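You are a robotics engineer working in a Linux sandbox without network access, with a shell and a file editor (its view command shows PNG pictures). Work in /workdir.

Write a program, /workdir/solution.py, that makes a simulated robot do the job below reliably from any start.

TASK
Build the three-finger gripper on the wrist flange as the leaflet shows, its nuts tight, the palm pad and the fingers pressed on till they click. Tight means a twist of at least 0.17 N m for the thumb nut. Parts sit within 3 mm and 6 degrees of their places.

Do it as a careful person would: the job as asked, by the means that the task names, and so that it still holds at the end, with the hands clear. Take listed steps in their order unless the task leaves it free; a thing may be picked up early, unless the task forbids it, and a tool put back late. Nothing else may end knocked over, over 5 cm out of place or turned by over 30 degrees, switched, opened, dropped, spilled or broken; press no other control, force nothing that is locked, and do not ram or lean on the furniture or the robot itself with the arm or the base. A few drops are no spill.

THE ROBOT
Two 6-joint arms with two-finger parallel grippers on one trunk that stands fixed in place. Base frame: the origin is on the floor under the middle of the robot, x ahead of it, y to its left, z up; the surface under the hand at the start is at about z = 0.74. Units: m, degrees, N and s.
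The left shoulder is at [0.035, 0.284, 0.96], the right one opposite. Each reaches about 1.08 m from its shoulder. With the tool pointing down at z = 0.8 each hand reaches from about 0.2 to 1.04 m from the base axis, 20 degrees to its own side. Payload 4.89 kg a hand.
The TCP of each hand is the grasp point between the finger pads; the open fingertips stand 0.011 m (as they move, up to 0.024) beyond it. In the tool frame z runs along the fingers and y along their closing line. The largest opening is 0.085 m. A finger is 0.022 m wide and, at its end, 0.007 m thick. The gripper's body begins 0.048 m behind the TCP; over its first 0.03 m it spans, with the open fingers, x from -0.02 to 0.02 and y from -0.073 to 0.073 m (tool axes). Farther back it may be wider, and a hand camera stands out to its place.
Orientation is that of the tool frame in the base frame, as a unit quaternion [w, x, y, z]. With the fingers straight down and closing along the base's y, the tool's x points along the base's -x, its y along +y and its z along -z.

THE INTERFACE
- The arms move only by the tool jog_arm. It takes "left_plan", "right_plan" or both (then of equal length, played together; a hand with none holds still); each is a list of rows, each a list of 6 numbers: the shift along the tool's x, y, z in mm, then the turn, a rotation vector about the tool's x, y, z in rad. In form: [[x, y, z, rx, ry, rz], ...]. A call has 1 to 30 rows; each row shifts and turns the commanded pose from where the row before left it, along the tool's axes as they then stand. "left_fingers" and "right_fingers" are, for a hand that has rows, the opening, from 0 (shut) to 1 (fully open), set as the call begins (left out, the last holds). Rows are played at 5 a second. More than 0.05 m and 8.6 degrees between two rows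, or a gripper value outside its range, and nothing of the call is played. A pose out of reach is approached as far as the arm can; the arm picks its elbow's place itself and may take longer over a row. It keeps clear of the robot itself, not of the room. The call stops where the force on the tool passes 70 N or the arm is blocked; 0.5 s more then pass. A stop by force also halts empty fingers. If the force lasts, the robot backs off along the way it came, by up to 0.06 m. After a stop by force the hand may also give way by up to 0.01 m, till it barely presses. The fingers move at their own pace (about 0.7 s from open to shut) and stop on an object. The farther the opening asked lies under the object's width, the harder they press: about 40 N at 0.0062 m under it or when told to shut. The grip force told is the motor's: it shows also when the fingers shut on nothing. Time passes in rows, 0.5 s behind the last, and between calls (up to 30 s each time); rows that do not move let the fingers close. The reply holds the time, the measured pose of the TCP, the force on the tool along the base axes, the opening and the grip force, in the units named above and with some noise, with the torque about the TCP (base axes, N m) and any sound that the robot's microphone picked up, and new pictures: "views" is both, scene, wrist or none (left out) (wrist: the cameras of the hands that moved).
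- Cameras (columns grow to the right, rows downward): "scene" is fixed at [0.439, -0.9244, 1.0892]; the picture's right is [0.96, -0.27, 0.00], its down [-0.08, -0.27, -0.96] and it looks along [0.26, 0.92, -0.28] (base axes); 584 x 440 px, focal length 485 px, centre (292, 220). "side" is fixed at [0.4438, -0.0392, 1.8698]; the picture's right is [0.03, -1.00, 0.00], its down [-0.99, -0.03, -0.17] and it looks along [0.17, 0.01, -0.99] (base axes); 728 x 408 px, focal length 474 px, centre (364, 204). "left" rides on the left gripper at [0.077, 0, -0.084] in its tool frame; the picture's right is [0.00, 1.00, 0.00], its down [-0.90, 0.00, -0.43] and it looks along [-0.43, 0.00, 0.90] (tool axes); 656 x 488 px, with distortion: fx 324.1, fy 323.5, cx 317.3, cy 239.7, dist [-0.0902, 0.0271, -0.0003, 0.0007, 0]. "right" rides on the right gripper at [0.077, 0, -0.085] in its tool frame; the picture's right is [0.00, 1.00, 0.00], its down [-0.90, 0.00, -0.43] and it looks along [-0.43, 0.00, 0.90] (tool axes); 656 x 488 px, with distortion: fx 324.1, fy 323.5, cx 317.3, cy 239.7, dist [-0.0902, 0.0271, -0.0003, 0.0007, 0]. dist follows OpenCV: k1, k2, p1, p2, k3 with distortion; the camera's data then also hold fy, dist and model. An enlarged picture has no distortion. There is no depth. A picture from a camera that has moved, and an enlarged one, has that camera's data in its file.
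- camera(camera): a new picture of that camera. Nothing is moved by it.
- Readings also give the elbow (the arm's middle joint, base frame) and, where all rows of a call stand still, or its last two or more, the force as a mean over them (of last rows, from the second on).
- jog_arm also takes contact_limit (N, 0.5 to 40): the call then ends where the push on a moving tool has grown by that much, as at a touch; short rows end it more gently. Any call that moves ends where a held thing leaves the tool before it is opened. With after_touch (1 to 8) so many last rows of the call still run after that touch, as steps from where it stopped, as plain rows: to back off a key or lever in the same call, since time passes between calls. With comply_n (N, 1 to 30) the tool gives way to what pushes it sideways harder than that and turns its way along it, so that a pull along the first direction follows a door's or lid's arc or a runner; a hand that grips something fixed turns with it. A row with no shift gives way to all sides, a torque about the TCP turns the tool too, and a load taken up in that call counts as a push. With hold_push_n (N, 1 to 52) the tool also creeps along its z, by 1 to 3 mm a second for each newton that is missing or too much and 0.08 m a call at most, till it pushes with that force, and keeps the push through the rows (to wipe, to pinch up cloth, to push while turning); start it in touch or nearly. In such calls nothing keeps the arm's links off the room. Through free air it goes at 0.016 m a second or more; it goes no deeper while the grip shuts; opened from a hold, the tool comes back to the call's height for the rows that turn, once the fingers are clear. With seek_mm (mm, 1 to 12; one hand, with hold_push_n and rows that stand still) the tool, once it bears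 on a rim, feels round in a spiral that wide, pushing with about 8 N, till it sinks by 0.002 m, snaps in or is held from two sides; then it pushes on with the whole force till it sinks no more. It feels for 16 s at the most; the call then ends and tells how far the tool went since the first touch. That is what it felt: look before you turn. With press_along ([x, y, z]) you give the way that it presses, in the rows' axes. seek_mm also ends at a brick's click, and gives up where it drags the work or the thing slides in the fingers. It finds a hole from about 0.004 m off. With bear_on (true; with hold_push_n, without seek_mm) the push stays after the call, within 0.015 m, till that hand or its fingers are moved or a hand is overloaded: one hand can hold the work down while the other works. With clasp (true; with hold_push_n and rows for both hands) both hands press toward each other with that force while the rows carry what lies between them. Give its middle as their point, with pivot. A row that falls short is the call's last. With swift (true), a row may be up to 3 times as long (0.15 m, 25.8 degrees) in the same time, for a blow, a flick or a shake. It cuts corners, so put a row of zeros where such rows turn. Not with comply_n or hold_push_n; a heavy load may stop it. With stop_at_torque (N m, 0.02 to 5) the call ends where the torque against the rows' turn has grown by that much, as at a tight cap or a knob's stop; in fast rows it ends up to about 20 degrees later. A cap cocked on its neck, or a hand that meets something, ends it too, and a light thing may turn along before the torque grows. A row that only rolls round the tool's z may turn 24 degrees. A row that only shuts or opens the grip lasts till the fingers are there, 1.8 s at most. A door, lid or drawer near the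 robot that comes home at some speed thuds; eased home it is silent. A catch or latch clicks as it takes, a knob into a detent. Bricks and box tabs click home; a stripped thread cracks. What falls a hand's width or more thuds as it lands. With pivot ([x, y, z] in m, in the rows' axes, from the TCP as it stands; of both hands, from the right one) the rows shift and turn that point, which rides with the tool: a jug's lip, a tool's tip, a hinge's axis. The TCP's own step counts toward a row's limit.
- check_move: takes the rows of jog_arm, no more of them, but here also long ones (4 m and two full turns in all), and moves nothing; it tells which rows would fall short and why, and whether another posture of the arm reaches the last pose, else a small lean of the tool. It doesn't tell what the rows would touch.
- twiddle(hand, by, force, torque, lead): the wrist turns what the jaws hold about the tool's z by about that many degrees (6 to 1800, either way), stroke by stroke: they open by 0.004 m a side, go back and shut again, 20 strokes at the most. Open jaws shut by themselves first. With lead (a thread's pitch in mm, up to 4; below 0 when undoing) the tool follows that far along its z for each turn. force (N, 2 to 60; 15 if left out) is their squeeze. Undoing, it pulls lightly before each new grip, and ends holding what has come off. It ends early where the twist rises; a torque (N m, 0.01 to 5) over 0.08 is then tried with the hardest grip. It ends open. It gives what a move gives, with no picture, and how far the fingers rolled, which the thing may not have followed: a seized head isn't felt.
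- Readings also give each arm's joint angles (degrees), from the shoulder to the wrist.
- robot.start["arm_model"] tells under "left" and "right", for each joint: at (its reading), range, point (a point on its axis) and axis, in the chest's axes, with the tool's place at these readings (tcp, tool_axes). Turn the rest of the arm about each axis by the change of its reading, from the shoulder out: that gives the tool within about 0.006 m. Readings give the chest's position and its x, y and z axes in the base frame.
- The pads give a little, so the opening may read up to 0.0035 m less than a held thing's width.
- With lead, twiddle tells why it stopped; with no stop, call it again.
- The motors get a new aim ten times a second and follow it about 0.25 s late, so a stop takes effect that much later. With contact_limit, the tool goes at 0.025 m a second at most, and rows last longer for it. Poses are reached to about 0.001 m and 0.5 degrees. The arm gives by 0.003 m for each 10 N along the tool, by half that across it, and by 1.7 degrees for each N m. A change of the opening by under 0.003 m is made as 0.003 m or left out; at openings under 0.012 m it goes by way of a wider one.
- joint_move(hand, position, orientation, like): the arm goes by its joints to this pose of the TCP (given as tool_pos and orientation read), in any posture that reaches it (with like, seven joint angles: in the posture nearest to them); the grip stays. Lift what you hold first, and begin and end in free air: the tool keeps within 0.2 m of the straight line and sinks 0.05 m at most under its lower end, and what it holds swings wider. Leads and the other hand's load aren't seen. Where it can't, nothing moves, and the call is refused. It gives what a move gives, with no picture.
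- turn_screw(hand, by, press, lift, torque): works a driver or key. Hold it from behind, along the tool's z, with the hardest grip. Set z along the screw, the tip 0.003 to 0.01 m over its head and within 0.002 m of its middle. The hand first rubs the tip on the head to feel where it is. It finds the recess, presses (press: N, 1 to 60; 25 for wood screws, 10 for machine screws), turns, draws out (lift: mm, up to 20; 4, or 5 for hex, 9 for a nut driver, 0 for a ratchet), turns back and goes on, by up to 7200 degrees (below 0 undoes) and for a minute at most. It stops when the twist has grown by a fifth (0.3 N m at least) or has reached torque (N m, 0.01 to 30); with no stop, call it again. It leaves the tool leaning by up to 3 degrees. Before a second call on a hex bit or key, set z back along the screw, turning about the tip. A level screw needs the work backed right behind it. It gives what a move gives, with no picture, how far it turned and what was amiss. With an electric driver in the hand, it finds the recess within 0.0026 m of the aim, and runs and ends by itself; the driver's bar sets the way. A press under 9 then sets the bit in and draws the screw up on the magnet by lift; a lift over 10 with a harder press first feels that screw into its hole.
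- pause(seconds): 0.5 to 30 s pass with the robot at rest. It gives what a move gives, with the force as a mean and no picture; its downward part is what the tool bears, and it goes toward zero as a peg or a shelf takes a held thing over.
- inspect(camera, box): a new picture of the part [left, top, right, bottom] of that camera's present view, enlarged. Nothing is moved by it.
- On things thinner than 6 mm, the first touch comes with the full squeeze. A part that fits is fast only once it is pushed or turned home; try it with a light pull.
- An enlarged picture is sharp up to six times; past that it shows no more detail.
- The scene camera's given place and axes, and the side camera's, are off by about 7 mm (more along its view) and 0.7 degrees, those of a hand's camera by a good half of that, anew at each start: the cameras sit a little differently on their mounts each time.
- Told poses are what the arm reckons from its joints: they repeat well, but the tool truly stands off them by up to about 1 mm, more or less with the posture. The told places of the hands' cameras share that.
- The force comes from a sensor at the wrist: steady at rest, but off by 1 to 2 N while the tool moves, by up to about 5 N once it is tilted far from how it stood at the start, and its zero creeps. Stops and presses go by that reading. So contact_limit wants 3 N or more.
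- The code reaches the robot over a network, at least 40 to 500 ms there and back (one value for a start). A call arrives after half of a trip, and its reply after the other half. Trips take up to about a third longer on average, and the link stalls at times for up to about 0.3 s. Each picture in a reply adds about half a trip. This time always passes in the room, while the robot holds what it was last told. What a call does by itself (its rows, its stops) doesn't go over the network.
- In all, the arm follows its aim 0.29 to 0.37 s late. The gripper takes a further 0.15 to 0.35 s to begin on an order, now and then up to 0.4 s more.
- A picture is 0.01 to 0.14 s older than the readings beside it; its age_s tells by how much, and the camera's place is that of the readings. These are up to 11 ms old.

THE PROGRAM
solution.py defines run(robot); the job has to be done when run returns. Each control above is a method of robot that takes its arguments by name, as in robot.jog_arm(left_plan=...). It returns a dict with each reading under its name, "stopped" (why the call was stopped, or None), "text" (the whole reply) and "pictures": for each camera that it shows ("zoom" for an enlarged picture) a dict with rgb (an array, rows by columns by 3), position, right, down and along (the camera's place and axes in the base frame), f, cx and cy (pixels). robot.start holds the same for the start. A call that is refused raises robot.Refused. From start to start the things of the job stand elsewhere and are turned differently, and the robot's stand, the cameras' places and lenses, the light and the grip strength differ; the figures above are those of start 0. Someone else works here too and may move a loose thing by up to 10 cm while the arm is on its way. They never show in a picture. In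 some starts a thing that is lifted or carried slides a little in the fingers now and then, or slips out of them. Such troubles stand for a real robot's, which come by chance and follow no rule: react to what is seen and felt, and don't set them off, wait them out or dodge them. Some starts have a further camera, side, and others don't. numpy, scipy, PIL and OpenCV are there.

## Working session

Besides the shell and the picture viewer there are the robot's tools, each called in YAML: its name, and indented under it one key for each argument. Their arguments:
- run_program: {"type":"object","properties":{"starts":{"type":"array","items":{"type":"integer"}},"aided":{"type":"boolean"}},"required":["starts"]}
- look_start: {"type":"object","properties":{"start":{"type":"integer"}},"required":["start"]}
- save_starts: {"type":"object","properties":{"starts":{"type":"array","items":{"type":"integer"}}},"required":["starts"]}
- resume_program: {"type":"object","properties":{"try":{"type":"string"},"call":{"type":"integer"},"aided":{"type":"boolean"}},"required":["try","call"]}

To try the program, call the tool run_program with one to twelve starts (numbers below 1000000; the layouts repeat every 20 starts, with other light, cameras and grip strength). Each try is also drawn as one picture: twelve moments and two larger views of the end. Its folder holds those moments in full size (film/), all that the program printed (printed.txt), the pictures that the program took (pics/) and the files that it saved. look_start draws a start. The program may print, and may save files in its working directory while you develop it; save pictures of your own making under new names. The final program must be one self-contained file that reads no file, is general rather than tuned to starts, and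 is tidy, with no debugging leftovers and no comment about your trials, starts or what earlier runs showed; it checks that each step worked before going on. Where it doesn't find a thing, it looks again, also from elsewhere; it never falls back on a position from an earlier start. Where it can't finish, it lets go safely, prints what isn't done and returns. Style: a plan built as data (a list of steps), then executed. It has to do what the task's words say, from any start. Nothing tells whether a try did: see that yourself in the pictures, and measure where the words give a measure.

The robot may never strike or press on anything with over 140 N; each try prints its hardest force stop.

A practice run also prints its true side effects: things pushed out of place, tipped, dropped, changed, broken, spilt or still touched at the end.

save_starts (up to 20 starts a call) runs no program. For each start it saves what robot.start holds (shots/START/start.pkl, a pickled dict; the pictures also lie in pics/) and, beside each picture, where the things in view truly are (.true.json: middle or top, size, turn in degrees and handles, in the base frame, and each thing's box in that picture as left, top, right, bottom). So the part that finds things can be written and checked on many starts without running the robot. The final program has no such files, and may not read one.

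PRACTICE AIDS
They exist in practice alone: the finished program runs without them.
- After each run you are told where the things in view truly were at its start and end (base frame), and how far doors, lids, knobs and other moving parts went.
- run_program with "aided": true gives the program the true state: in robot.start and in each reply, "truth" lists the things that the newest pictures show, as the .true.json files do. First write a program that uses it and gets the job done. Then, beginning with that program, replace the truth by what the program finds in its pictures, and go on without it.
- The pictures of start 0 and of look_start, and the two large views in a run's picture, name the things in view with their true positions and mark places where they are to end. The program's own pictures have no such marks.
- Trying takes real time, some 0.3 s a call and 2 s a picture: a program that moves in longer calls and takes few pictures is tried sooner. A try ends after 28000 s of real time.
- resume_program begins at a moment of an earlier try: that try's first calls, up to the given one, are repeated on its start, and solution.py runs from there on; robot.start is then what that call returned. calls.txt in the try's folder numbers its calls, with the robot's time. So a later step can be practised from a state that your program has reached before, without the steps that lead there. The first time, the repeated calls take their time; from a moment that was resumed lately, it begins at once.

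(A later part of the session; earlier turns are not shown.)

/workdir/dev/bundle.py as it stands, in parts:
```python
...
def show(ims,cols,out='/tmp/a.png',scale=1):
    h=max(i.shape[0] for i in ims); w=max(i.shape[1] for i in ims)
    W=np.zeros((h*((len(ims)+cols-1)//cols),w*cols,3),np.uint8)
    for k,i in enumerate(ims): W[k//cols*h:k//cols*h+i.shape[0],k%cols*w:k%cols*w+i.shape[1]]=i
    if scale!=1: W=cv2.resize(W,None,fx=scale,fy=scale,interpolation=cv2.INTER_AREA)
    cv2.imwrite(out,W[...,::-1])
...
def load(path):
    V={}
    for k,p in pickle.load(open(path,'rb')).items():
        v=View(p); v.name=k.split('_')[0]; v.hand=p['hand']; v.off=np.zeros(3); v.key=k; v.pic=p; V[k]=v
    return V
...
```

run_program:
  starts: [0,1,2,3]

```text
start 0: the program ran to its end; ended at 38 s after 27 calls; force stops 0; side effects: none; picture: runs/009_start0/film.png
truly, at the start (base frame, m): servo motor middle [0.76, 0.278, 0.761], turned -52.0 degrees; spacer sleeve middle [0.648, 0.22, 0.754], turned 179.0 degrees; spacer sleeve middle [0.572, 0.144, 0.754], turned -96.0 degrees; spacer sleeve middle [0.666, 0.262, 0.754], turned 47.0 degrees; guide plate middle [0.773, 0.147, 0.752], turned -172.0 degrees; cam disc middle [0.717, 0.366, 0.749], turned 161.0 degrees; finger slider middle [0.565, -0.4, 0.756], turned 123.0 degrees; finger slider middle [0.965, -0.328, 0.756], turned 94.0 degrees; finger slider middle [0.955, -0.219, 0.756], turned -96.0 degrees; cover plate middle [0.819, -0.183, 0.751], turned -13.0 degrees; thumb nut middle [0.846, -0.044, 0.749], turned -114.0 degrees; thumb nut middle [0.751, -0.381, 0.749], turned 15.0 degrees; thumb nut middle [0.553, -0.161, 0.749], turned -168.0 degrees; palm pad middle [0.84, -0.314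, 0.748], turned -80.0 degrees; gripper finger middle [0.6, -0.01, 0.75], turned 98.0 degrees; gripper finger middle [0.619, -0.104, 0.753], turned -82.0 degrees
truly, at the end (base frame, m): servo motor middle [0.76, 0.278, 0.761], turned -52.0 degrees; spacer sleeve middle [0.648, 0.22, 0.754], turned 179.0 degrees; spacer sleeve middle [0.572, 0.144, 0.754], turned -96.0 degrees; spacer sleeve middle [0.666, 0.262, 0.754], turned 47.0 degrees; guide plate middle [0.773, 0.147, 0.752], turned -172.0 degrees; cam disc middle [0.717, 0.366, 0.749], turned 161.0 degrees; finger slider middle [0.565, -0.4, 0.756], turned 123.0 degrees; finger slider middle [0.965, -0.328, 0.756], turned 94.0 degrees; finger slider middle [0.955, -0.219, 0.756], turned -96.0 degrees; cover plate middle [0.819, -0.183, 0.751], turned -13.0 degrees; thumb nut middle [0.846, -0.044, 0.749], turned -114.0 degrees; thumb nut middle [0.751, -0.381, 0.749], turned 15.0 degrees; thumb nut middle [0.553, -0.161, 0.749], turned -168.0 degrees; palm pad middle [0.84, -0.314, 0.748], turned -80.0 degrees; gripper finger middle [0.6, -0.01, 0.75], turned 98.0 degrees; gripper finger middle [0.619, -0.104, 0.753], turned -82.0 degrees

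start 1: the program ran to its end; ended at 32 s after 27 calls; force stops 0; side effects: none; picture: runs/009_start1/film.png
truly, at the start (base frame, m): servo motor middle [0.574, 0.161, 0.761], turned -123.0 degrees; spacer sleeve middle [0.507, 0.191, 0.754], turned -107.0 degrees; spacer sleeve middle [0.795, 0.201, 0.754], turned -72.0 degrees; spacer sleeve middle [0.514, -0.038, 0.754], turned -59.0 degrees; guide plate middle [0.686, 0.136, 0.752], turned 171.0 degrees; cam disc middle [0.709, 0.321, 0.749], turned 2.0 degrees; finger slider middle [0.77, 0.02, 0.757], turned -159.0 degrees; finger slider middle [0.693, -0.341, 0.756], turned 18.0 degrees; finger slider middle [0.744, -0.078, 0.761], turned 65.0 degrees; cover plate middle [0.746, -0.209, 0.751], turned -98.0 degrees; thumb nut middle [0.562, -0.413, 0.749], turned -21.0 degrees; thumb nut middle [0.758, -0.372, 0.749], turned 131.0 degrees; thumb nut middle [0.59, -0.088, 0.749], turned -134.0 degrees; palm pad middle [0.952, -0.3, 0.748], turned -41.0 degrees; gripper finger middle [0.527, -0.175, 0.75], turned 58.0 degrees; gripper finger middle [0.514, -0.309, 0.755], turned 180.0 degrees
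truly, at the end (base frame, m): servo motor middle [0.574, 0.161, 0.761], turned -123.0 degrees; spacer sleeve middle [0.507, 0.191, 0.754], turned -107.0 degrees; spacer sleeve middle [0.795, 0.201, 0.754], turned -72.0 degrees; spacer sleeve middle [0.514, -0.038, 0.754], turned -59.0 degrees; guide plate middle [0.686, 0.136, 0.752], turned 171.0 degrees; cam disc middle [0.709, 0.321, 0.749], turned 2.0 degrees; finger slider middle [0.77, 0.02, 0.757], turned -159.0 degrees; finger slider middle [0.693, -0.341, 0.756], turned 18.0 degrees; finger slider middle [0.744, -0.078, 0.761], turned 65.0 degrees; cover plate middle [0.746, -0.209, 0.751], turned -98.0 degrees; thumb nut middle [0.562, -0.413, 0.749], turned -21.0 degrees; thumb nut middle [0.758, -0.372, 0.749], turned 131.0 degrees; thumb nut middle [0.59, -0.088, 0.749], turned -134.0 degrees; palm pad middle [0.952, -0.3, 0.748], turned -41.0 degrees; gripper finger middle [0.527, -0.175, 0.75], turned 58.0 degrees; gripper finger middle [0.514, -0.309, 0.755], turned 180.0 degrees

start 2: the program ran to its end; ended at 34 s after 27 calls; force stops 0; side effects: none; picture: runs/009_start2/film.png
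truly, at the start (base frame, m): servo motor middle [0.616, 0.289, 0.761], turned -139.0 degrees; spacer sleeve middle [0.737, 0.222, 0.754], turned -20.0 degrees; spacer sleeve middle [0.511, 0.507, 0.754], turned 133.0 degrees; spacer sleeve middle [0.796, 0.213, 0.754], turned -173.0 degrees; guide plate middle [0.508, 0.187, 0.752], turned -179.0 degrees; cam disc middle [0.799, 0.311, 0.749], turned 119.0 degrees; finger slider middle [0.607, 0.2, 0.75], turned -76.0 degrees; finger slider middle [0.776, -0.267, 0.756], turned 30.0 degrees; finger slider middle [0.721, -0.099, 0.756], turned 69.0 degrees; cover plate middle [0.905, -0.222, 0.751], turned -95.0 degrees; thumb nut middle [0.828, -0.121, 0.749], turned 106.0 degrees; thumb nut middle [0.52, -0.279, 0.749], turned -79.0 degrees; thumb nut middle [0.791, -0.196, 0.749], turned 84.0 degrees; palm pad middle [0.475, -0.183, 0.748], turned 50.0 degrees; gripper finger middle [0.836, -0.029, 0.75], turned -95.0 degrees; gripper finger middle [0.743, 0.061, 0.758], turned -107.0 degrees
truly, at the end (base frame, m): servo motor middle [0.616, 0.289, 0.761], turned -139.0 degrees; spacer sleeve middle [0.737, 0.222, 0.754], turned -20.0 degrees; spacer sleeve middle [0.511, 0.507, 0.754], turned 133.0 degrees; spacer sleeve middle [0.796, 0.213, 0.754], turned -173.0 degrees; guide plate middle [0.508, 0.187, 0.752], turned -179.0 degrees; cam disc middle [0.799, 0.311, 0.749], turned 119.0 degrees; finger slider middle [0.607, 0.2, 0.75], turned -76.0 degrees; finger slider middle [0.776, -0.267, 0.756], turned 30.0 degrees; finger slider middle [0.721, -0.099, 0.756], turned 69.0 degrees; cover plate middle [0.905, -0.222, 0.751], turned -95.0 degrees; thumb nut middle [0.828, -0.121, 0.749], turned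 106.0 degrees; thumb nut middle [0.52, -0.279, 0.749], turned -79.0 degrees; thumb nut middle [0.791, -0.196, 0.749], turned 84.0 degrees; palm pad middle [0.475, -0.183, 0.748], turned 50.0 degrees; gripper finger middle [0.836, -0.029, 0.75], turned -95.0 degrees; gripper finger middle [0.743, 0.061, 0.758], turned -107.0 degrees

start 3: the program ran to its end; ended at 32 s after 27 calls; force stops 0; side effects: none; picture: runs/009_start3/film.png
truly, at the start (base frame, m): servo motor middle [0.518, 0.225, 0.761], turned 135.0 degrees; spacer sleeve middle [0.417, 0.085, 0.754], turned 48.0 degrees; spacer sleeve middle [0.736, 0.183, 0.754], turned 178.0 degrees; spacer sleeve middle [0.453, 0.125, 0.754], turned 9.0 degrees; guide plate middle [0.657, 0.325, 0.752], turned 42.0 degrees; cam disc middle [0.45, 0.329, 0.749], turned 128.0 degrees; finger slider middle [0.682, -0.237, 0.756], turned -28.0 degrees; finger slider middle [0.428, 0.014, 0.756], turned 45.0 degrees; finger slider middle [0.5, 0.043, 0.756], turned -108.0 degrees; cover plate middle [0.711, -0.046, 0.751], turned -91.0 degrees; thumb nut middle [0.785, -0.17, 0.749], turned -147.0 degrees; thumb nut middle [0.436, -0.065, 0.749], turned -179.0 degrees; thumb nut middle [0.447, -0.179, 0.749], turned 29.0 degrees; palm pad middle [0.723, -0.166, 0.748], turned -35.0 degrees; gripper finger middle [0.558, -0.315, 0.75], turned -105.0 degrees; gripper finger middle [0.577, -0.005, 0.75], turned 149.0 degrees
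truly, at the end (base frame, m): servo motor middle [0.518, 0.225, 0.761], turned 135.0 degrees; spacer sleeve middle [0.417, 0.085, 0.754], turned 48.0 degrees; spacer sleeve middle [0.736, 0.183, 0.754], turned 178.0 degrees; spacer sleeve middle [0.453, 0.125, 0.754], turned 9.0 degrees; guide plate middle [0.657, 0.325, 0.752], turned 42.0 degrees; cam disc middle [0.45, 0.329, 0.749], turned 128.0 degrees; finger slider middle [0.682, -0.237, 0.756], turned -28.0 degrees; finger slider middle [0.428, 0.014, 0.756], turned 45.0 degrees; finger slider middle [0.5, 0.043, 0.756], turned -108.0 degrees; cover plate middle [0.711, -0.046, 0.751], turned -91.0 degrees; thumb nut middle [0.785, -0.17, 0.749], turned -147.0 degrees; thumb nut middle [0.436, -0.065, 0.749], turned -179.0 degrees; thumb nut middle [0.447, -0.179, 0.749], turned 29.0 degrees; palm pad middle [0.723, -0.166, 0.748], turned -35.0 degrees; gripper finger middle [0.558, -0.315, 0.75], turned -105.0 degrees; gripper finger middle [0.577, -0.005, 0.75], turned 149.0 degrees
```

```bash
cd /workdir; ls -d runs/*; python3 - <<'EOF'
import sys,glob; sys.path.insert(0,'dev')
from bundle import *
o=pickle.load(open(glob.glob('runs/*_start2/survey.pkl')[0],'rb'))
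show([o[i]['rgb'] for i in (0,1,7,6,5,2,8,11,4,3,9,10)],4,scale=.75)
EOF
```

```text
runs/002_start0
runs/003_start0
runs/004_start1
runs/005_start0
runs/006_start0
runs/007_start0
runs/008_start0
runs/009_start0
runs/009_start1
runs/009_start2
runs/009_start3
```

View /tmp/a.png

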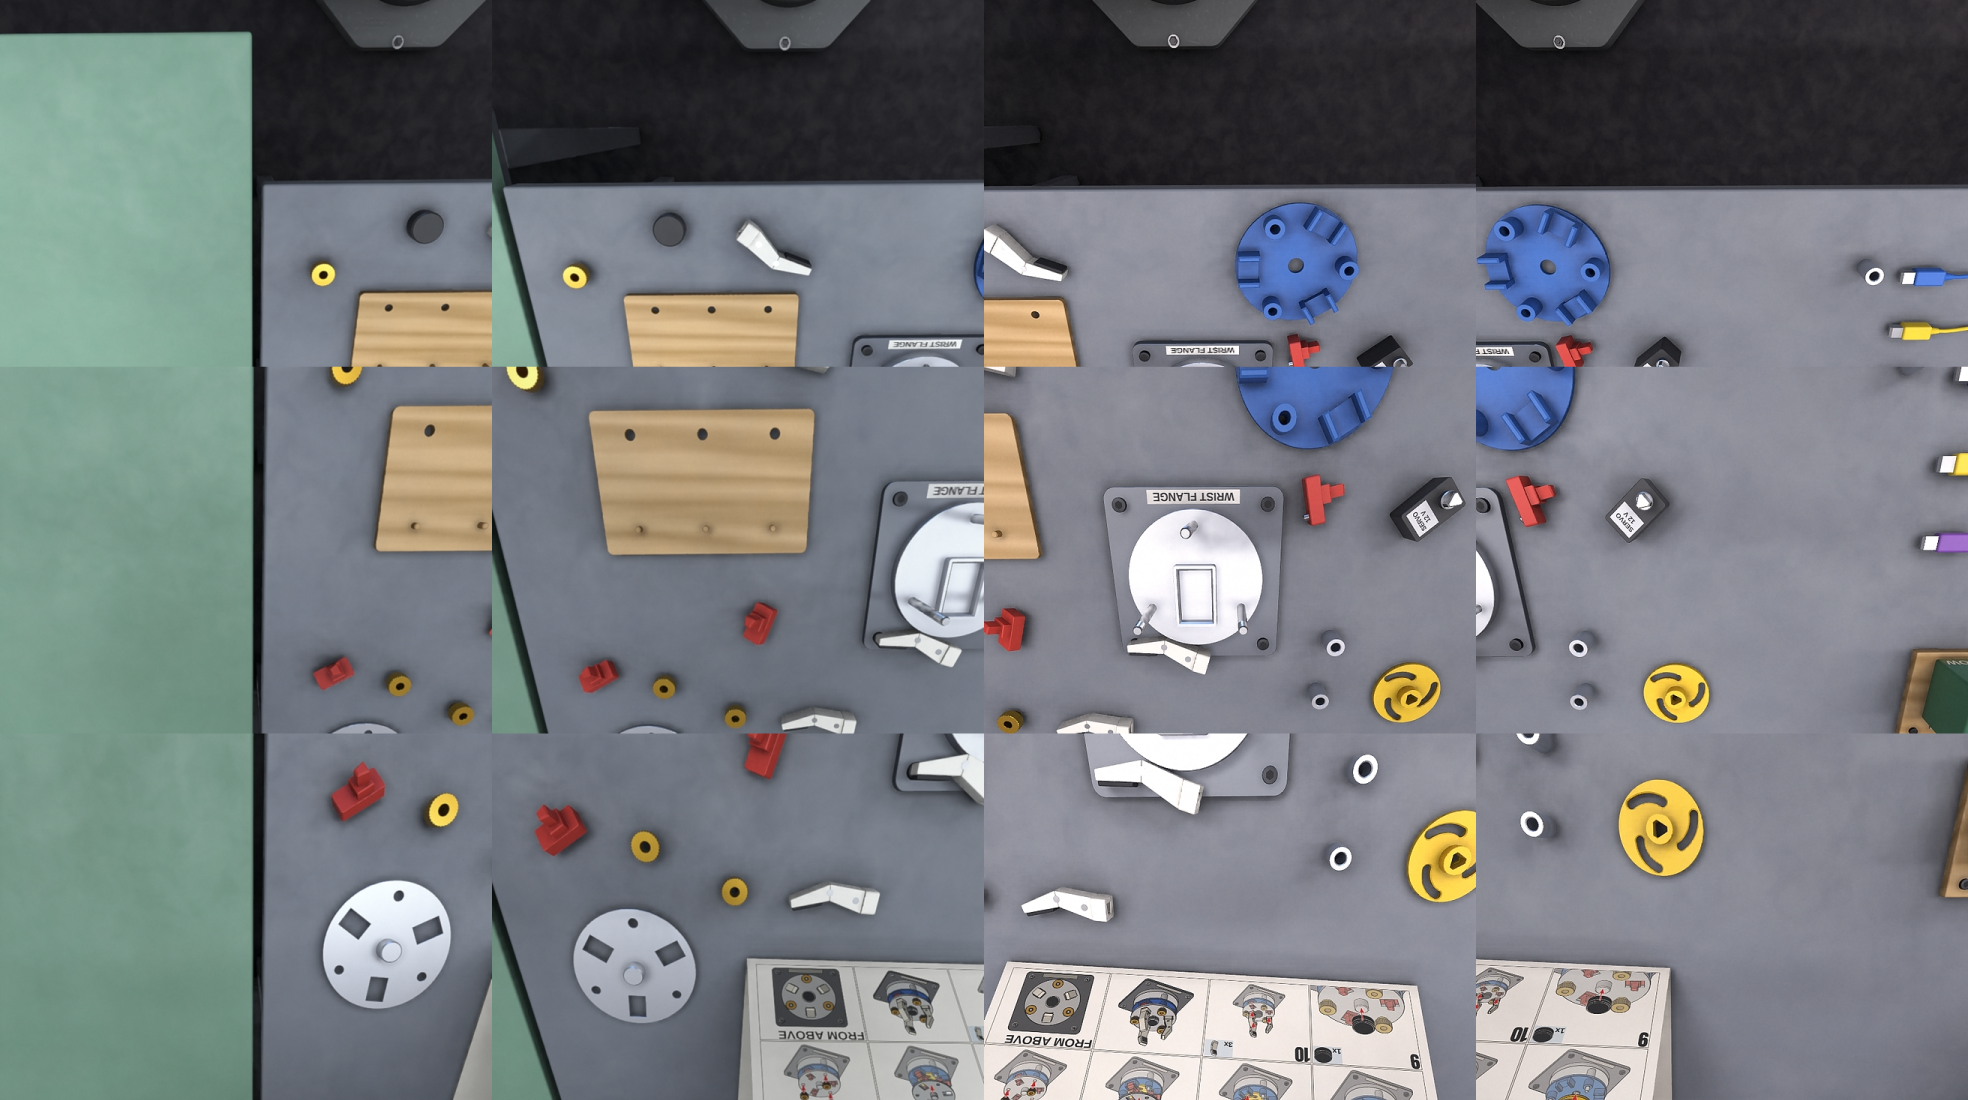

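run_program:
  starts: [4,5,6,7,8,9,10,11,12,13,14,15]

```text
start 4: the program ran to its end; ended at 42 s after 27 calls; force stops 0; side effects: none; picture: runs/010_start4/film.png
truly, at the start (base frame, m): servo motor middle [0.503, 0.295, 0.761], turned 66.0 degrees; spacer sleeve middle [0.425, 0.08, 0.754], turned -98.0 degrees; spacer sleeve middle [0.415, 0.017, 0.754], turned -25.0 degrees; spacer sleeve middle [0.61, 0.338, 0.754], turned 75.0 degrees; guide plate middle [0.571, 0.029, 0.752], turned 102.0 degrees; cam disc middle [0.473, 0.189, 0.749], turned -82.0 degrees; finger slider middle [0.723, -0.108, 0.756], turned 97.0 degrees; finger slider middle [0.4, -0.105, 0.756], turned 135.0 degrees; finger slider middle [0.36, -0.417, 0.756], turned -5.0 degrees; cover plate middle [0.666, -0.297, 0.751], turned -104.0 degrees; thumb nut middle [0.712, -0.409, 0.749], turned 82.0 degrees; thumb nut middle [0.598, -0.418, 0.749], turned -33.0 degrees; thumb nut middle [0.424, -0.496, 0.749], turned 89.0 degrees; palm pad middle [0.693, -0.169, 0.748], turned 84.0 degrees; gripper finger middle [0.48, -0.107, 0.755], turned 131.0 degrees; gripper finger middle [0.412, -0.38, 0.75], turned -54.0 degrees
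truly, at the end (base frame, m): servo motor middle [0.503, 0.295, 0.761], turned 66.0 degrees; spacer sleeve middle [0.425, 0.08, 0.754], turned -98.0 degrees; spacer sleeve middle [0.415, 0.017, 0.754], turned -25.0 degrees; spacer sleeve middle [0.61, 0.338, 0.754], turned 75.0 degrees; guide plate middle [0.571, 0.029, 0.752], turned 102.0 degrees; cam disc middle [0.473, 0.189, 0.749], turned -82.0 degrees; finger slider middle [0.723, -0.108, 0.756], turned 97.0 degrees; finger slider middle [0.4, -0.105, 0.756], turned 135.0 degrees; finger slider middle [0.36, -0.417, 0.756], turned -5.0 degrees; cover plate middle [0.666, -0.297, 0.751], turned -104.0 degrees; thumb nut middle [0.712, -0.409, 0.749], turned 82.0 degrees; thumb nut middle [0.598, -0.418, 0.749], turned -33.0 degrees; thumb nut middle [0.424, -0.496, 0.749], turned 89.0 degrees; palm pad middle [0.693, -0.169, 0.748], turned 84.0 degrees; gripper finger middle [0.48, -0.107, 0.755], turned 131.0 degrees; gripper finger middle [0.412, -0.38, 0.75], turned -54.0 degrees

start 5: the program ran to its end; ended at 43 s after 27 calls; force stops 0; side effects: none; picture: runs/010_start5/film.png
truly, at the start (base frame, m): servo motor middle [0.436, -0.076, 0.761], turned 10.0 degrees; spacer sleeve middle [0.652, 0.178, 0.754], turned -179.0 degrees; spacer sleeve middle [0.484, 0.301, 0.754], turned 118.0 degrees; spacer sleeve middle [0.526, 0.263, 0.754], turned 39.0 degrees; guide plate middle [0.526, 0.141, 0.752], turned 134.0 degrees; cam disc middle [0.624, 0.291, 0.749], turned -95.0 degrees; finger slider middle [0.507, 0.006, 0.756], turned 132.0 degrees; finger slider middle [0.429, -0.247, 0.756], turned -94.0 degrees; finger slider middle [0.569, -0.1, 0.76], turned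 8.0 degrees; cover plate middle [0.722, -0.225, 0.751], turned -89.0 degrees; thumb nut middle [0.774, -0.359, 0.749], turned -50.0 degrees; thumb nut middle [0.735, -0.094, 0.749], turned 54.0 degrees; thumb nut middle [0.705, -0.321, 0.749], turned 153.0 degrees; palm pad middle [0.454, -0.377, 0.748], turned 30.0 degrees; gripper finger middle [0.728, 0.005, 0.754], turned 44.0 degrees; gripper finger middle [0.658, -0.378, 0.75], turned -171.0 degrees
truly, at the end (base frame, m): servo motor middle [0.436, -0.076, 0.761], turned 10.0 degrees; spacer sleeve middle [0.652, 0.178, 0.754], turned -179.0 degrees; spacer sleeve middle [0.484, 0.301, 0.754], turned 118.0 degrees; spacer sleeve middle [0.526, 0.263, 0.754], turned 39.0 degrees; guide plate middle [0.526, 0.141, 0.752], turned 134.0 degrees; cam disc middle [0.624, 0.291, 0.749], turned -95.0 degrees; finger slider middle [0.507, 0.006, 0.756], turned 132.0 degrees; finger slider middle [0.429, -0.247, 0.756], turned -94.0 degrees; finger slider middle [0.569, -0.1, 0.76], turned 8.0 degrees; cover plate middle [0.722, -0.225, 0.751], turned -89.0 degrees; thumb nut middle [0.774, -0.359, 0.749], turned -50.0 degrees; thumb nut middle [0.735, -0.094, 0.749], turned 54.0 degrees; thumb nut middle [0.705, -0.321, 0.749], turned 153.0 degrees; palm pad middle [0.454, -0.377, 0.748], turned 30.0 degrees; gripper finger middle [0.728, 0.005, 0.754], turned 44.0 degrees; gripper finger middle [0.658, -0.378, 0.75], turned -171.0 degrees

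start 6: the program ran to its end; ended at 34 s after 27 calls; force stops 0; side effects: none; picture: runs/010_start6/film.png
truly, at the start (base frame, m): servo motor middle [0.535, 0.129, 0.761], turned -158.0 degrees; spacer sleeve middle [0.607, 0.257, 0.754], turned 29.0 degrees; spacer sleeve middle [0.56, 0.337, 0.754], turned -78.0 degrees; spacer sleeve middle [0.543, 0.285, 0.754], turned 46.0 degrees; guide plate middle [0.716, 0.135, 0.752], turned -180.0 degrees; cam disc middle [0.789, 0.37, 0.749], turned 12.0 degrees; finger slider middle [0.52, 0.087, 0.75], turned 118.0 degrees; finger slider middle [0.432, -0.193, 0.756], turned 75.0 degrees; finger slider middle [0.834, -0.352, 0.756], turned -115.0 degrees; cover plate middle [0.684, -0.198, 0.751], turned 179.0 degrees; thumb nut middle [0.665, -0.42, 0.749], turned -142.0 degrees; thumb nut middle [0.43, -0.344, 0.749], turned 71.0 degrees; thumb nut middle [0.9, -0.301, 0.749], turned -89.0 degrees; palm pad middle [0.75, -0.351, 0.748], turned -35.0 degrees; gripper finger middle [0.653, -0.349, 0.75], turned -150.0 degrees; gripper finger middle [0.814, -0.231, 0.75], turned -12.0 degrees
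truly, at the end (base frame, m): servo motor middle [0.535, 0.129, 0.761], turned -158.0 degrees; spacer sleeve middle [0.607, 0.257, 0.754], turned 29.0 degrees; spacer sleeve middle [0.56, 0.337, 0.754], turned -78.0 degrees; spacer sleeve middle [0.543, 0.285, 0.754], turned 46.0 degrees; guide plate middle [0.716, 0.135, 0.752], turned -180.0 degrees; cam disc middle [0.789, 0.37, 0.749], turned 12.0 degrees; finger slider middle [0.52, 0.087, 0.75], turned 118.0 degrees; finger slider middle [0.432, -0.193, 0.756], turned 75.0 degrees; finger slider middle [0.834, -0.352, 0.756], turned -115.0 degrees; cover plate middle [0.684, -0.198, 0.751], turned 179.0 degrees; thumb nut middle [0.665, -0.42, 0.749], turned -142.0 degrees; thumb nut middle [0.43, -0.344, 0.749], turned 71.0 degrees; thumb nut middle [0.9, -0.301, 0.749], turned -89.0 degrees; palm pad middle [0.75, -0.351, 0.748], turned -35.0 degrees; gripper finger middle [0.653, -0.349, 0.75], turned -150.0 degrees; gripper finger middle [0.814, -0.231, 0.75], turned -12.0 degrees

start 7: the program ran to its end; ended at 34 s after 27 calls; force stops 0; side effects: none; picture: runs/010_start7/film.png
truly, at the start (base frame, m): servo motor middle [0.582, 0.227, 0.761], turned 3.0 degrees; spacer sleeve middle [0.629, 0.347, 0.754], turned 41.0 degrees; spacer sleeve middle [0.651, 0.259, 0.754], turned -63.0 degrees; spacer sleeve middle [0.702, 0.315, 0.754], turned -120.0 degrees; guide plate middle [0.845, 0.237, 0.752], turned 3.0 degrees; cam disc middle [0.748, 0.394, 0.749], turned -130.0 degrees; finger slider middle [0.64, 0.194, 0.756], turned 39.0 degrees; finger slider middle [0.57, 0.109, 0.756], turned -140.0 degrees; finger slider middle [0.643, -0.332, 0.756], turned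 -64.0 degrees; cover plate middle [0.788, -0.156, 0.751], turned -89.0 degrees; thumb nut middle [0.539, -0.085, 0.749], turned 132.0 degrees; thumb nut middle [0.967, -0.255, 0.749], turned 170.0 degrees; thumb nut middle [0.813, -0.282, 0.749], turned 22.0 degrees; palm pad middle [0.545, -0.213, 0.748], turned -122.0 degrees; gripper finger middle [0.585, -0.022, 0.75], turned -163.0 degrees; gripper finger middle [0.891, -0.328, 0.75], turned 89.0 degrees
truly, at the end (base frame, m): servo motor middle [0.582, 0.227, 0.761], turned 3.0 degrees; spacer sleeve middle [0.629, 0.347, 0.754], turned 41.0 degrees; spacer sleeve middle [0.651, 0.259, 0.754], turned -63.0 degrees; spacer sleeve middle [0.702, 0.315, 0.754], turned -120.0 degrees; guide plate middle [0.845, 0.237, 0.752], turned 3.0 degrees; cam disc middle [0.748, 0.394, 0.749], turned -130.0 degrees; finger slider middle [0.64, 0.194, 0.756], turned 39.0 degrees; finger slider middle [0.57, 0.109, 0.756], turned -140.0 degrees; finger slider middle [0.643, -0.332, 0.756], turned -64.0 degrees; cover plate middle [0.788, -0.156, 0.751], turned -89.0 degrees; thumb nut middle [0.539, -0.085, 0.749], turned 132.0 degrees; thumb nut middle [0.967, -0.255, 0.749], turned 170.0 degrees; thumb nut middle [0.813, -0.282, 0.749], turned 22.0 degrees; palm pad middle [0.545, -0.213, 0.748], turned -122.0 degrees; gripper finger middle [0.585, -0.022, 0.75], turned -163.0 degrees; gripper finger middle [0.891, -0.328, 0.75], turned 89.0 degrees

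start 8: the program ran to its end; ended at 40 s after 27 calls; force stops 0; side effects: none; picture: runs/010_start8/film.png
truly, at the start (base frame, m): servo motor middle [0.735, -0.061, 0.761], turned 151.0 degrees; spacer sleeve middle [0.441, 0.226, 0.754], turned 127.0 degrees; spacer sleeve middle [0.554, 0.042, 0.754], turned -104.0 degrees; spacer sleeve middle [0.796, 0.211, 0.754], turned 65.0 degrees; guide plate middle [0.697, 0.09, 0.752], turned 118.0 degrees; cam disc middle [0.76, 0.342, 0.749], turned 104.0 degrees; finger slider middle [0.454, -0.144, 0.756], turned 94.0 degrees; finger slider middle [0.691, -0.363, 0.756], turned -87.0 degrees; finger slider middle [0.446, -0.307, 0.756], turned 114.0 degrees; cover plate middle [0.711, -0.244, 0.751], turned -99.0 degrees; thumb nut middle [0.919, -0.316, 0.749], turned 4.0 degrees; thumb nut middle [0.521, -0.098, 0.749], turned 116.0 degrees; thumb nut middle [0.739, -0.37, 0.749], turned -137.0 degrees; palm pad middle [0.706, -0.425, 0.748], turned 140.0 degrees; gripper finger middle [0.771, -0.128, 0.75], turned -179.0 degrees; gripper finger middle [0.837, -0.338, 0.75], turned 133.0 degrees
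truly, at the end (base frame, m): servo motor middle [0.735, -0.061, 0.761], turned 151.0 degrees; spacer sleeve middle [0.441, 0.226, 0.754], turned 127.0 degrees; spacer sleeve middle [0.554, 0.042, 0.754], turned -104.0 degrees; spacer sleeve middle [0.796, 0.211, 0.754], turned 65.0 degrees; guide plate middle [0.697, 0.09, 0.752], turned 118.0 degrees; cam disc middle [0.76, 0.342, 0.749], turned 104.0 degrees; finger slider middle [0.454, -0.144, 0.756], turned 94.0 degrees; finger slider middle [0.691, -0.363, 0.756], turned -87.0 degrees; finger slider middle [0.446, -0.307, 0.756], turned 114.0 degrees; cover plate middle [0.711, -0.244, 0.751], turned -99.0 degrees; thumb nut middle [0.919, -0.316, 0.749], turned 4.0 degrees; thumb nut middle [0.521, -0.098, 0.749], turned 116.0 degrees; thumb nut middle [0.739, -0.37, 0.749], turned -137.0 degrees; palm pad middle [0.706, -0.425, 0.748], turned 140.0 degrees; gripper finger middle [0.771, -0.128, 0.75], turned -179.0 degrees; gripper finger middle [0.837, -0.338, 0.75], turned 133.0 degrees

start 9: the program ran to its end; ended at 32 s after 27 calls; force stops 0; side effects: none; picture: runs/010_start9/film.png
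truly, at the start (base frame, m): servo motor middle [0.967, 0.406, 0.761], turned -39.0 degrees; spacer sleeve middle [0.617, 0.001, 0.754], turned -8.0 degrees; spacer sleeve middle [0.587, 0.454, 0.754], turned -38.0 degrees; spacer sleeve middle [0.53, 0.24, 0.754], turned 60.0 degrees; guide plate middle [0.699, 0.238, 0.752], turned -166.0 degrees; cam disc middle [0.672, 0.405, 0.749], turned -51.0 degrees; finger slider middle [0.561, 0.059, 0.756], turned -15.0 degrees; finger slider middle [0.581, 0.12, 0.756], turned 148.0 degrees; finger slider middle [0.965, -0.202, 0.756], turned 79.0 degrees; cover plate middle [0.811, -0.106, 0.751], turned -110.0 degrees; thumb nut middle [0.691, -0.281, 0.749], turned -64.0 degrees; thumb nut middle [0.818, -0.307, 0.749], turned 51.0 degrees; thumb nut middle [0.786, -0.258, 0.749], turned -144.0 degrees; palm pad middle [0.539, -0.265, 0.748], turned 170.0 degrees; gripper finger middle [0.914, -0.292, 0.75], turned -47.0 degrees; gripper finger middle [0.845, 0.137, 0.75], turned -72.0 degrees
truly, at the end (base frame, m): servo motor middle [0.967, 0.406, 0.761], turned -39.0 degrees; spacer sleeve middle [0.617, 0.001, 0.754], turned -8.0 degrees; spacer sleeve middle [0.587, 0.454, 0.754], turned -38.0 degrees; spacer sleeve middle [0.53, 0.24, 0.754], turned 60.0 degrees; guide plate middle [0.699, 0.238, 0.752], turned -166.0 degrees; cam disc middle [0.672, 0.405, 0.749], turned -51.0 degrees; finger slider middle [0.561, 0.059, 0.756], turned -15.0 degrees; finger slider middle [0.581, 0.12, 0.756], turned 148.0 degrees; finger slider middle [0.965, -0.202, 0.756], turned 79.0 degrees; cover plate middle [0.811, -0.106, 0.751], turned -110.0 degrees; thumb nut middle [0.691, -0.281, 0.749], turned -64.0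 degrees; thumb nut middle [0.818, -0.307, 0.749], turned 51.0 degrees; thumb nut middle [0.786, -0.258, 0.749], turned -144.0 degrees; palm pad middle [0.539, -0.265, 0.748], turned 170.0 degrees; gripper finger middle [0.914, -0.292, 0.75], turned -47.0 degrees; gripper finger middle [0.845, 0.137, 0.75], turned -72.0 degrees

start 10: the program ran to its end; ended at 38 s after 27 calls; force stops 0; side effects: none; picture: runs/010_start10/film.png
truly, at the start (base frame, m): servo motor middle [0.453, -0.003, 0.761], turned 3.0 degrees; spacer sleeve middle [0.372, 0.359, 0.754], turned 152.0 degrees; spacer sleeve middle [0.431, 0.119, 0.754], turned 43.0 degrees; spacer sleeve middle [0.6, 0.427, 0.754], turned -82.0 degrees; guide plate middle [0.598, 0.232, 0.752], turned 167.0 degrees; cam disc middle [0.689, 0.375, 0.749], turned 64.0 degrees; finger slider middle [0.813, -0.158, 0.756], turned -22.0 degrees; finger slider middle [0.388, -0.03, 0.756], turned 107.0 degrees; finger slider middle [0.385, -0.13, 0.756], turned -130.0 degrees; cover plate middle [0.655, -0.082, 0.751], turned -101.0 degrees; thumb nut middle [0.654, -0.29, 0.749], turned -88.0 degrees; thumb nut middle [0.595, -0.217, 0.749], turned -120.0 degrees; thumb nut middle [0.655, -0.204, 0.749], turned -154.0 degrees; palm pad middle [0.727, -0.2, 0.748], turned -13.0 degrees; gripper finger middle [0.456, 0.229, 0.75], turned 42.0 degrees; gripper finger middle [0.411, -0.302, 0.75], turned -107.0 degrees
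truly, at the end (base frame, m): servo motor middle [0.453, -0.003, 0.761], turned 3.0 degrees; spacer sleeve middle [0.372, 0.359, 0.754], turned 152.0 degrees; spacer sleeve middle [0.431, 0.119, 0.754], turned 43.0 degrees; spacer sleeve middle [0.6, 0.427, 0.754], turned -82.0 degrees; guide plate middle [0.598, 0.232, 0.752], turned 167.0 degrees; cam disc middle [0.689, 0.375, 0.749], turned 64.0 degrees; finger slider middle [0.813, -0.158, 0.756], turned -22.0 degrees; finger slider middle [0.388, -0.03, 0.756], turned 107.0 degrees; finger slider middle [0.385, -0.13, 0.756], turned -130.0 degrees; cover plate middle [0.655, -0.082, 0.751], turned -101.0 degrees; thumb nut middle [0.654, -0.29, 0.749], turned -88.0 degrees; thumb nut middle [0.595, -0.217, 0.749], turned -120.0 degrees; thumb nut middle [0.655, -0.204, 0.749], turned -154.0 degrees; palm pad middle [0.727, -0.2, 0.748], turned -13.0 degrees; gripper finger middle [0.456, 0.229, 0.75], turned 42.0 degrees; gripper finger middle [0.411, -0.302, 0.75], turned -107.0 degrees

start 11: the program ran to its end; ended at 40 s after 27 calls; force stops 0; side effects: none; picture: runs/010_start11/film.png
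truly, at the start (base frame, m): servo motor middle [0.494, 0.27, 0.761], turned 12.0 degrees; spacer sleeve middle [0.777, -0.015, 0.754], turned -16.0 degrees; spacer sleeve middle [0.526, -0.042, 0.754], turned -152.0 degrees; spacer sleeve middle [0.49, 0.172, 0.754], turned -144.0 degrees; guide plate middle [0.697, 0.108, 0.752], turned 43.0 degrees; cam disc middle [0.727, 0.307, 0.749], turned -63.0 degrees; finger slider middle [0.467, 0.024, 0.756], turned -136.0 degrees; finger slider middle [0.464, -0.116, 0.756], turned -113.0 degrees; finger slider middle [0.695, -0.432, 0.756], turned -95.0 degrees; cover plate middle [0.767, -0.109, 0.751], turned -90.0 degrees; thumb nut middle [0.432, -0.277, 0.749], turned -10.0 degrees; thumb nut middle [0.784, -0.386, 0.749], turned -62.0 degrees; thumb nut middle [0.837, -0.356, 0.749], turned -49.0 degrees; palm pad middle [0.544, -0.455, 0.748], turned -69.0 degrees; gripper finger middle [0.732, -0.296, 0.75], turned 72.0 degrees; gripper finger middle [0.561, -0.145, 0.756], turned -90.0 degrees
truly, at the end (base frame, m): servo motor middle [0.494, 0.27, 0.761], turned 12.0 degrees; spacer sleeve middle [0.777, -0.015, 0.754], turned -16.0 degrees; spacer sleeve middle [0.526, -0.042, 0.754], turned -152.0 degrees; spacer sleeve middle [0.49, 0.172, 0.754], turned -144.0 degrees; guide plate middle [0.697, 0.108, 0.752], turned 43.0 degrees; cam disc middle [0.727, 0.307, 0.749], turned -63.0 degrees; finger slider middle [0.467, 0.024, 0.756], turned -136.0 degrees; finger slider middle [0.464, -0.116, 0.756], turned -113.0 degrees; finger slider middle [0.695, -0.432, 0.756], turned -95.0 degrees; cover plate middle [0.767, -0.109, 0.751], turned -90.0 degrees; thumb nut middle [0.432, -0.277, 0.749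], turned -10.0 degrees; thumb nut middle [0.784, -0.386, 0.749], turned -62.0 degrees; thumb nut middle [0.837, -0.356, 0.749], turned -49.0 degrees; palm pad middle [0.544, -0.455, 0.748], turned -69.0 degrees; gripper finger middle [0.732, -0.296, 0.75], turned 72.0 degrees; gripper finger middle [0.561, -0.145, 0.756], turned -90.0 degrees

start 12: the program ran to its end; ended at 35 s after 27 calls; force stops 0; side effects: none; picture: runs/010_start12/film.png
truly, at the start (base frame, m): servo motor middle [0.432, -0.166, 0.761], turned 150.0 degrees; spacer sleeve middle [0.457, 0.382, 0.754], turned -59.0 degrees; spacer sleeve middle [0.694, 0.253, 0.754], turned 86.0 degrees; spacer sleeve middle [0.628, 0.351, 0.754], turned 82.0 degrees; guide plate middle [0.711, 0.153, 0.752], turned 97.0 degrees; cam disc middle [0.466, 0.237, 0.749], turned -147.0 degrees; finger slider middle [0.52, 0.088, 0.756], turned -129.0 degrees; finger slider middle [0.438, 0.036, 0.756], turned 108.0 degrees; finger slider middle [0.434, -0.372, 0.756], turned 155.0 degrees; cover plate middle [0.721, -0.212, 0.751], turned -95.0 degrees; thumb nut middle [0.868, -0.306, 0.749], turned -135.0 degrees; thumb nut middle [0.517, -0.381, 0.749], turned 15.0 degrees; thumb nut middle [0.565, -0.097, 0.749], turned -57.0 degrees; palm pad middle [0.723, -0.379, 0.748], turned 170.0 degrees; gripper finger middle [0.805, -0.368, 0.75], turned -88.0 degrees; gripper finger middle [0.778, 0.01, 0.75], turned 151.0 degrees
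truly, at the end (base frame, m): servo motor middle [0.432, -0.166, 0.761], turned 150.0 degrees; spacer sleeve middle [0.457, 0.382, 0.754], turned -59.0 degrees; spacer sleeve middle [0.694, 0.253, 0.754], turned 86.0 degrees; spacer sleeve middle [0.628, 0.351, 0.754], turned 82.0 degrees; guide plate middle [0.711, 0.153, 0.752], turned 97.0 degrees; cam disc middle [0.466, 0.237, 0.749], turned -147.0 degrees; finger slider middle [0.52, 0.088, 0.756], turned -129.0 degrees; finger slider middle [0.438, 0.036, 0.756], turned 108.0 degrees; finger slider middle [0.434, -0.372, 0.756], turned 155.0 degrees; cover plate middle [0.721, -0.212, 0.751], turned -95.0 degrees; thumb nut middle [0.868, -0.306, 0.749], turned -135.0 degrees; thumb nut middle [0.517, -0.381, 0.749], turned 15.0 degrees; thumb nut middle [0.565, -0.097, 0.749], turned -57.0 degrees; palm pad middle [0.723, -0.379, 0.748], turned 170.0 degrees; gripper finger middle [0.805, -0.368, 0.75], turned -88.0 degrees; gripper finger middle [0.778, 0.01, 0.75], turned 151.0 degrees

start 13: the program ran to its end; ended at 42 s after 27 calls; force stops 0; side effects: none; picture: runs/010_start13/film.png
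truly, at the start (base frame, m): servo motor middle [0.842, 0.054, 0.761], turned -13.0 degrees; spacer sleeve middle [0.637, 0.019, 0.754], turned -2.0 degrees; spacer sleeve middle [0.639, 0.258, 0.754], turned 91.0 degrees; spacer sleeve middle [0.626, 0.137, 0.754], turned -151.0 degrees; guide plate middle [0.627, 0.389, 0.752], turned 107.0 degrees; cam disc middle [0.721, 0.183, 0.749], turned -163.0 degrees; finger slider middle [0.822, -0.033, 0.756], turned 50.0 degrees; finger slider middle [0.558, -0.069, 0.756], turned -102.0 degrees; finger slider middle [0.672, -0.038, 0.761], turned 38.0 degrees; cover plate middle [0.808, -0.165, 0.751], turned -92.0 degrees; thumb nut middle [0.919, -0.211, 0.749], turned 90.0 degrees; thumb nut middle [0.875, -0.271, 0.749], turned 60.0 degrees; thumb nut middle [0.608, -0.051, 0.749], turned -33.0 degrees; palm pad middle [0.552, -0.341, 0.748], turned 66.0 degrees; gripper finger middle [0.68, -0.354, 0.75], turned -9.0 degrees; gripper finger middle [0.793, -0.334, 0.75], turned 137.0 degrees
truly, at the end (base frame, m): servo motor middle [0.842, 0.054, 0.761], turned -13.0 degrees; spacer sleeve middle [0.637, 0.019, 0.754], turned -2.0 degrees; spacer sleeve middle [0.639, 0.258, 0.754], turned 91.0 degrees; spacer sleeve middle [0.626, 0.137, 0.754], turned -151.0 degrees; guide plate middle [0.627, 0.389, 0.752], turned 107.0 degrees; cam disc middle [0.721, 0.183, 0.749], turned -163.0 degrees; finger slider middle [0.822, -0.033, 0.756], turned 50.0 degrees; finger slider middle [0.558, -0.069, 0.756], turned -102.0 degrees; finger slider middle [0.672, -0.038, 0.761], turned 38.0 degrees; cover plate middle [0.808, -0.165, 0.751], turned -92.0 degrees; thumb nut middle [0.919, -0.211, 0.749], turned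 90.0 degrees; thumb nut middle [0.875, -0.271, 0.749], turned 60.0 degrees; thumb nut middle [0.608, -0.051, 0.749], turned -33.0 degrees; palm pad middle [0.552, -0.341, 0.748], turned 66.0 degrees; gripper finger middle [0.68, -0.354, 0.75], turned -9.0 degrees; gripper finger middle [0.793, -0.334, 0.75], turned 137.0 degrees

start 14: the program ran to its end; ended at 34 s after 27 calls; force stops 0; side effects: none; picture: runs/010_start14/film.png
truly, at the start (base frame, m): servo motor middle [0.606, 0.111, 0.761], turned -100.0 degrees; spacer sleeve middle [0.671, 0.174, 0.754], turned -24.0 degrees; spacer sleeve middle [0.732, 0.089, 0.754], turned 121.0 degrees; spacer sleeve middle [0.732, 0.297, 0.754], turned -38.0 degrees; guide plate middle [0.856, 0.135, 0.752], turned -8.0 degrees; cam disc middle [0.922, 0.301, 0.749], turned 69.0 degrees; finger slider middle [0.681, -0.447, 0.756], turned -167.0 degrees; finger slider middle [0.587, 0.046, 0.756], turned -167.0 degrees; finger slider middle [0.867, -0.106, 0.76], turned 75.0 degrees; cover plate middle [0.839, -0.205, 0.751], turned -96.0 degrees; thumb nut middle [0.58, -0.066, 0.749], turned -56.0 degrees; thumb nut middle [1.046, -0.377, 0.749], turned -152.0 degrees; thumb nut middle [0.838, 0.026, 0.749], turned 153.0 degrees; palm pad middle [1.034, -0.284, 0.748], turned -164.0 degrees; gripper finger middle [0.594, -0.366, 0.75], turned 107.0 degrees; gripper finger middle [0.68, -0.104, 0.755], turned 155.0 degrees
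truly, at the end (base frame, m): servo motor middle [0.606, 0.111, 0.761], turned -100.0 degrees; spacer sleeve middle [0.671, 0.174, 0.754], turned -24.0 degrees; spacer sleeve middle [0.732, 0.089, 0.754], turned 121.0 degrees; spacer sleeve middle [0.732, 0.297, 0.754], turned -38.0 degrees; guide plate middle [0.856, 0.135, 0.752], turned -8.0 degrees; cam disc middle [0.922, 0.301, 0.749], turned 69.0 degrees; finger slider middle [0.681, -0.447, 0.756], turned -167.0 degrees; finger slider middle [0.587, 0.046, 0.756], turned -167.0 degrees; finger slider middle [0.867, -0.106, 0.76], turned 75.0 degrees; cover plate middle [0.839, -0.205, 0.751], turned -96.0 degrees; thumb nut middle [0.58, -0.066, 0.749], turned -56.0 degrees; thumb nut middle [1.046, -0.377, 0.749], turned -152.0 degrees; thumb nut middle [0.838, 0.026, 0.749], turned 153.0 degrees; palm pad middle [1.034, -0.284, 0.748], turned -164.0 degrees; gripper finger middle [0.594, -0.366, 0.75], turned 107.0 degrees; gripper finger middle [0.68, -0.104, 0.755], turned 155.0 degrees

start 15: the program ran to its end; ended at 34 s after 27 calls; force stops 0; side effects: none; picture: runs/010_start15/film.png
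truly, at the start (base frame, m): servo motor middle [0.51, 0.259, 0.761], turned 89.0 degrees; spacer sleeve middle [0.551, 0.013, 0.754], turned -66.0 degrees; spacer sleeve middle [0.484, 0.191, 0.754], turned 26.0 degrees; spacer sleeve middle [0.807, 0.281, 0.754], turned -96.0 degrees; guide plate middle [0.643, 0.277, 0.752], turned 162.0 degrees; cam disc middle [0.574, 0.131, 0.749], turned -141.0 degrees; finger slider middle [0.791, 0.1, 0.756], turned -42.0 degrees; finger slider middle [0.911, -0.365, 0.756], turned -85.0 degrees; finger slider middle [0.644, -0.38, 0.756], turned 52.0 degrees; cover plate middle [0.747, -0.193, 0.751], turned -96.0 degrees; thumb nut middle [0.732, -0.347, 0.749], turned 146.0 degrees; thumb nut middle [0.47, -0.419, 0.749], turned 52.0 degrees; thumb nut middle [0.613, -0.121, 0.749], turned -135.0 degrees; palm pad middle [0.48, -0.29, 0.748], turned -115.0 degrees; gripper finger middle [0.531, -0.084, 0.75], turned -119.0 degrees; gripper finger middle [0.828, 0.015, 0.75], turned -97.0 degrees
truly, at the end (base frame, m): servo motor middle [0.51, 0.259, 0.761], turned 89.0 degrees; spacer sleeve middle [0.551, 0.013, 0.754], turned -66.0 degrees; spacer sleeve middle [0.484, 0.191, 0.754], turned 26.0 degrees; spacer sleeve middle [0.807, 0.281, 0.754], turned -96.0 degrees; guide plate middle [0.643, 0.277, 0.752], turned 162.0 degrees; cam disc middle [0.574, 0.131, 0.749], turned -141.0 degrees; finger slider middle [0.791, 0.1, 0.756], turned -42.0 degrees; finger slider middle [0.911, -0.365, 0.756], turned -85.0 degrees; finger slider middle [0.644, -0.38, 0.756], turned 52.0 degrees; cover plate middle [0.747, -0.193, 0.751], turned -96.0 degrees; thumb nut middle [0.732, -0.347, 0.749], turned 146.0 degrees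; thumb nut middle [0.47, -0.419, 0.749], turned 52.0 degrees; thumb nut middle [0.613, -0.121, 0.749], turned -135.0 degrees; palm pad middle [0.48, -0.29, 0.748], turned -115.0 degrees; gripper finger middle [0.531, -0.084, 0.75], turned -119.0 degrees; gripper finger middle [0.828, 0.015, 0.75], turned -97.0 degrees
```

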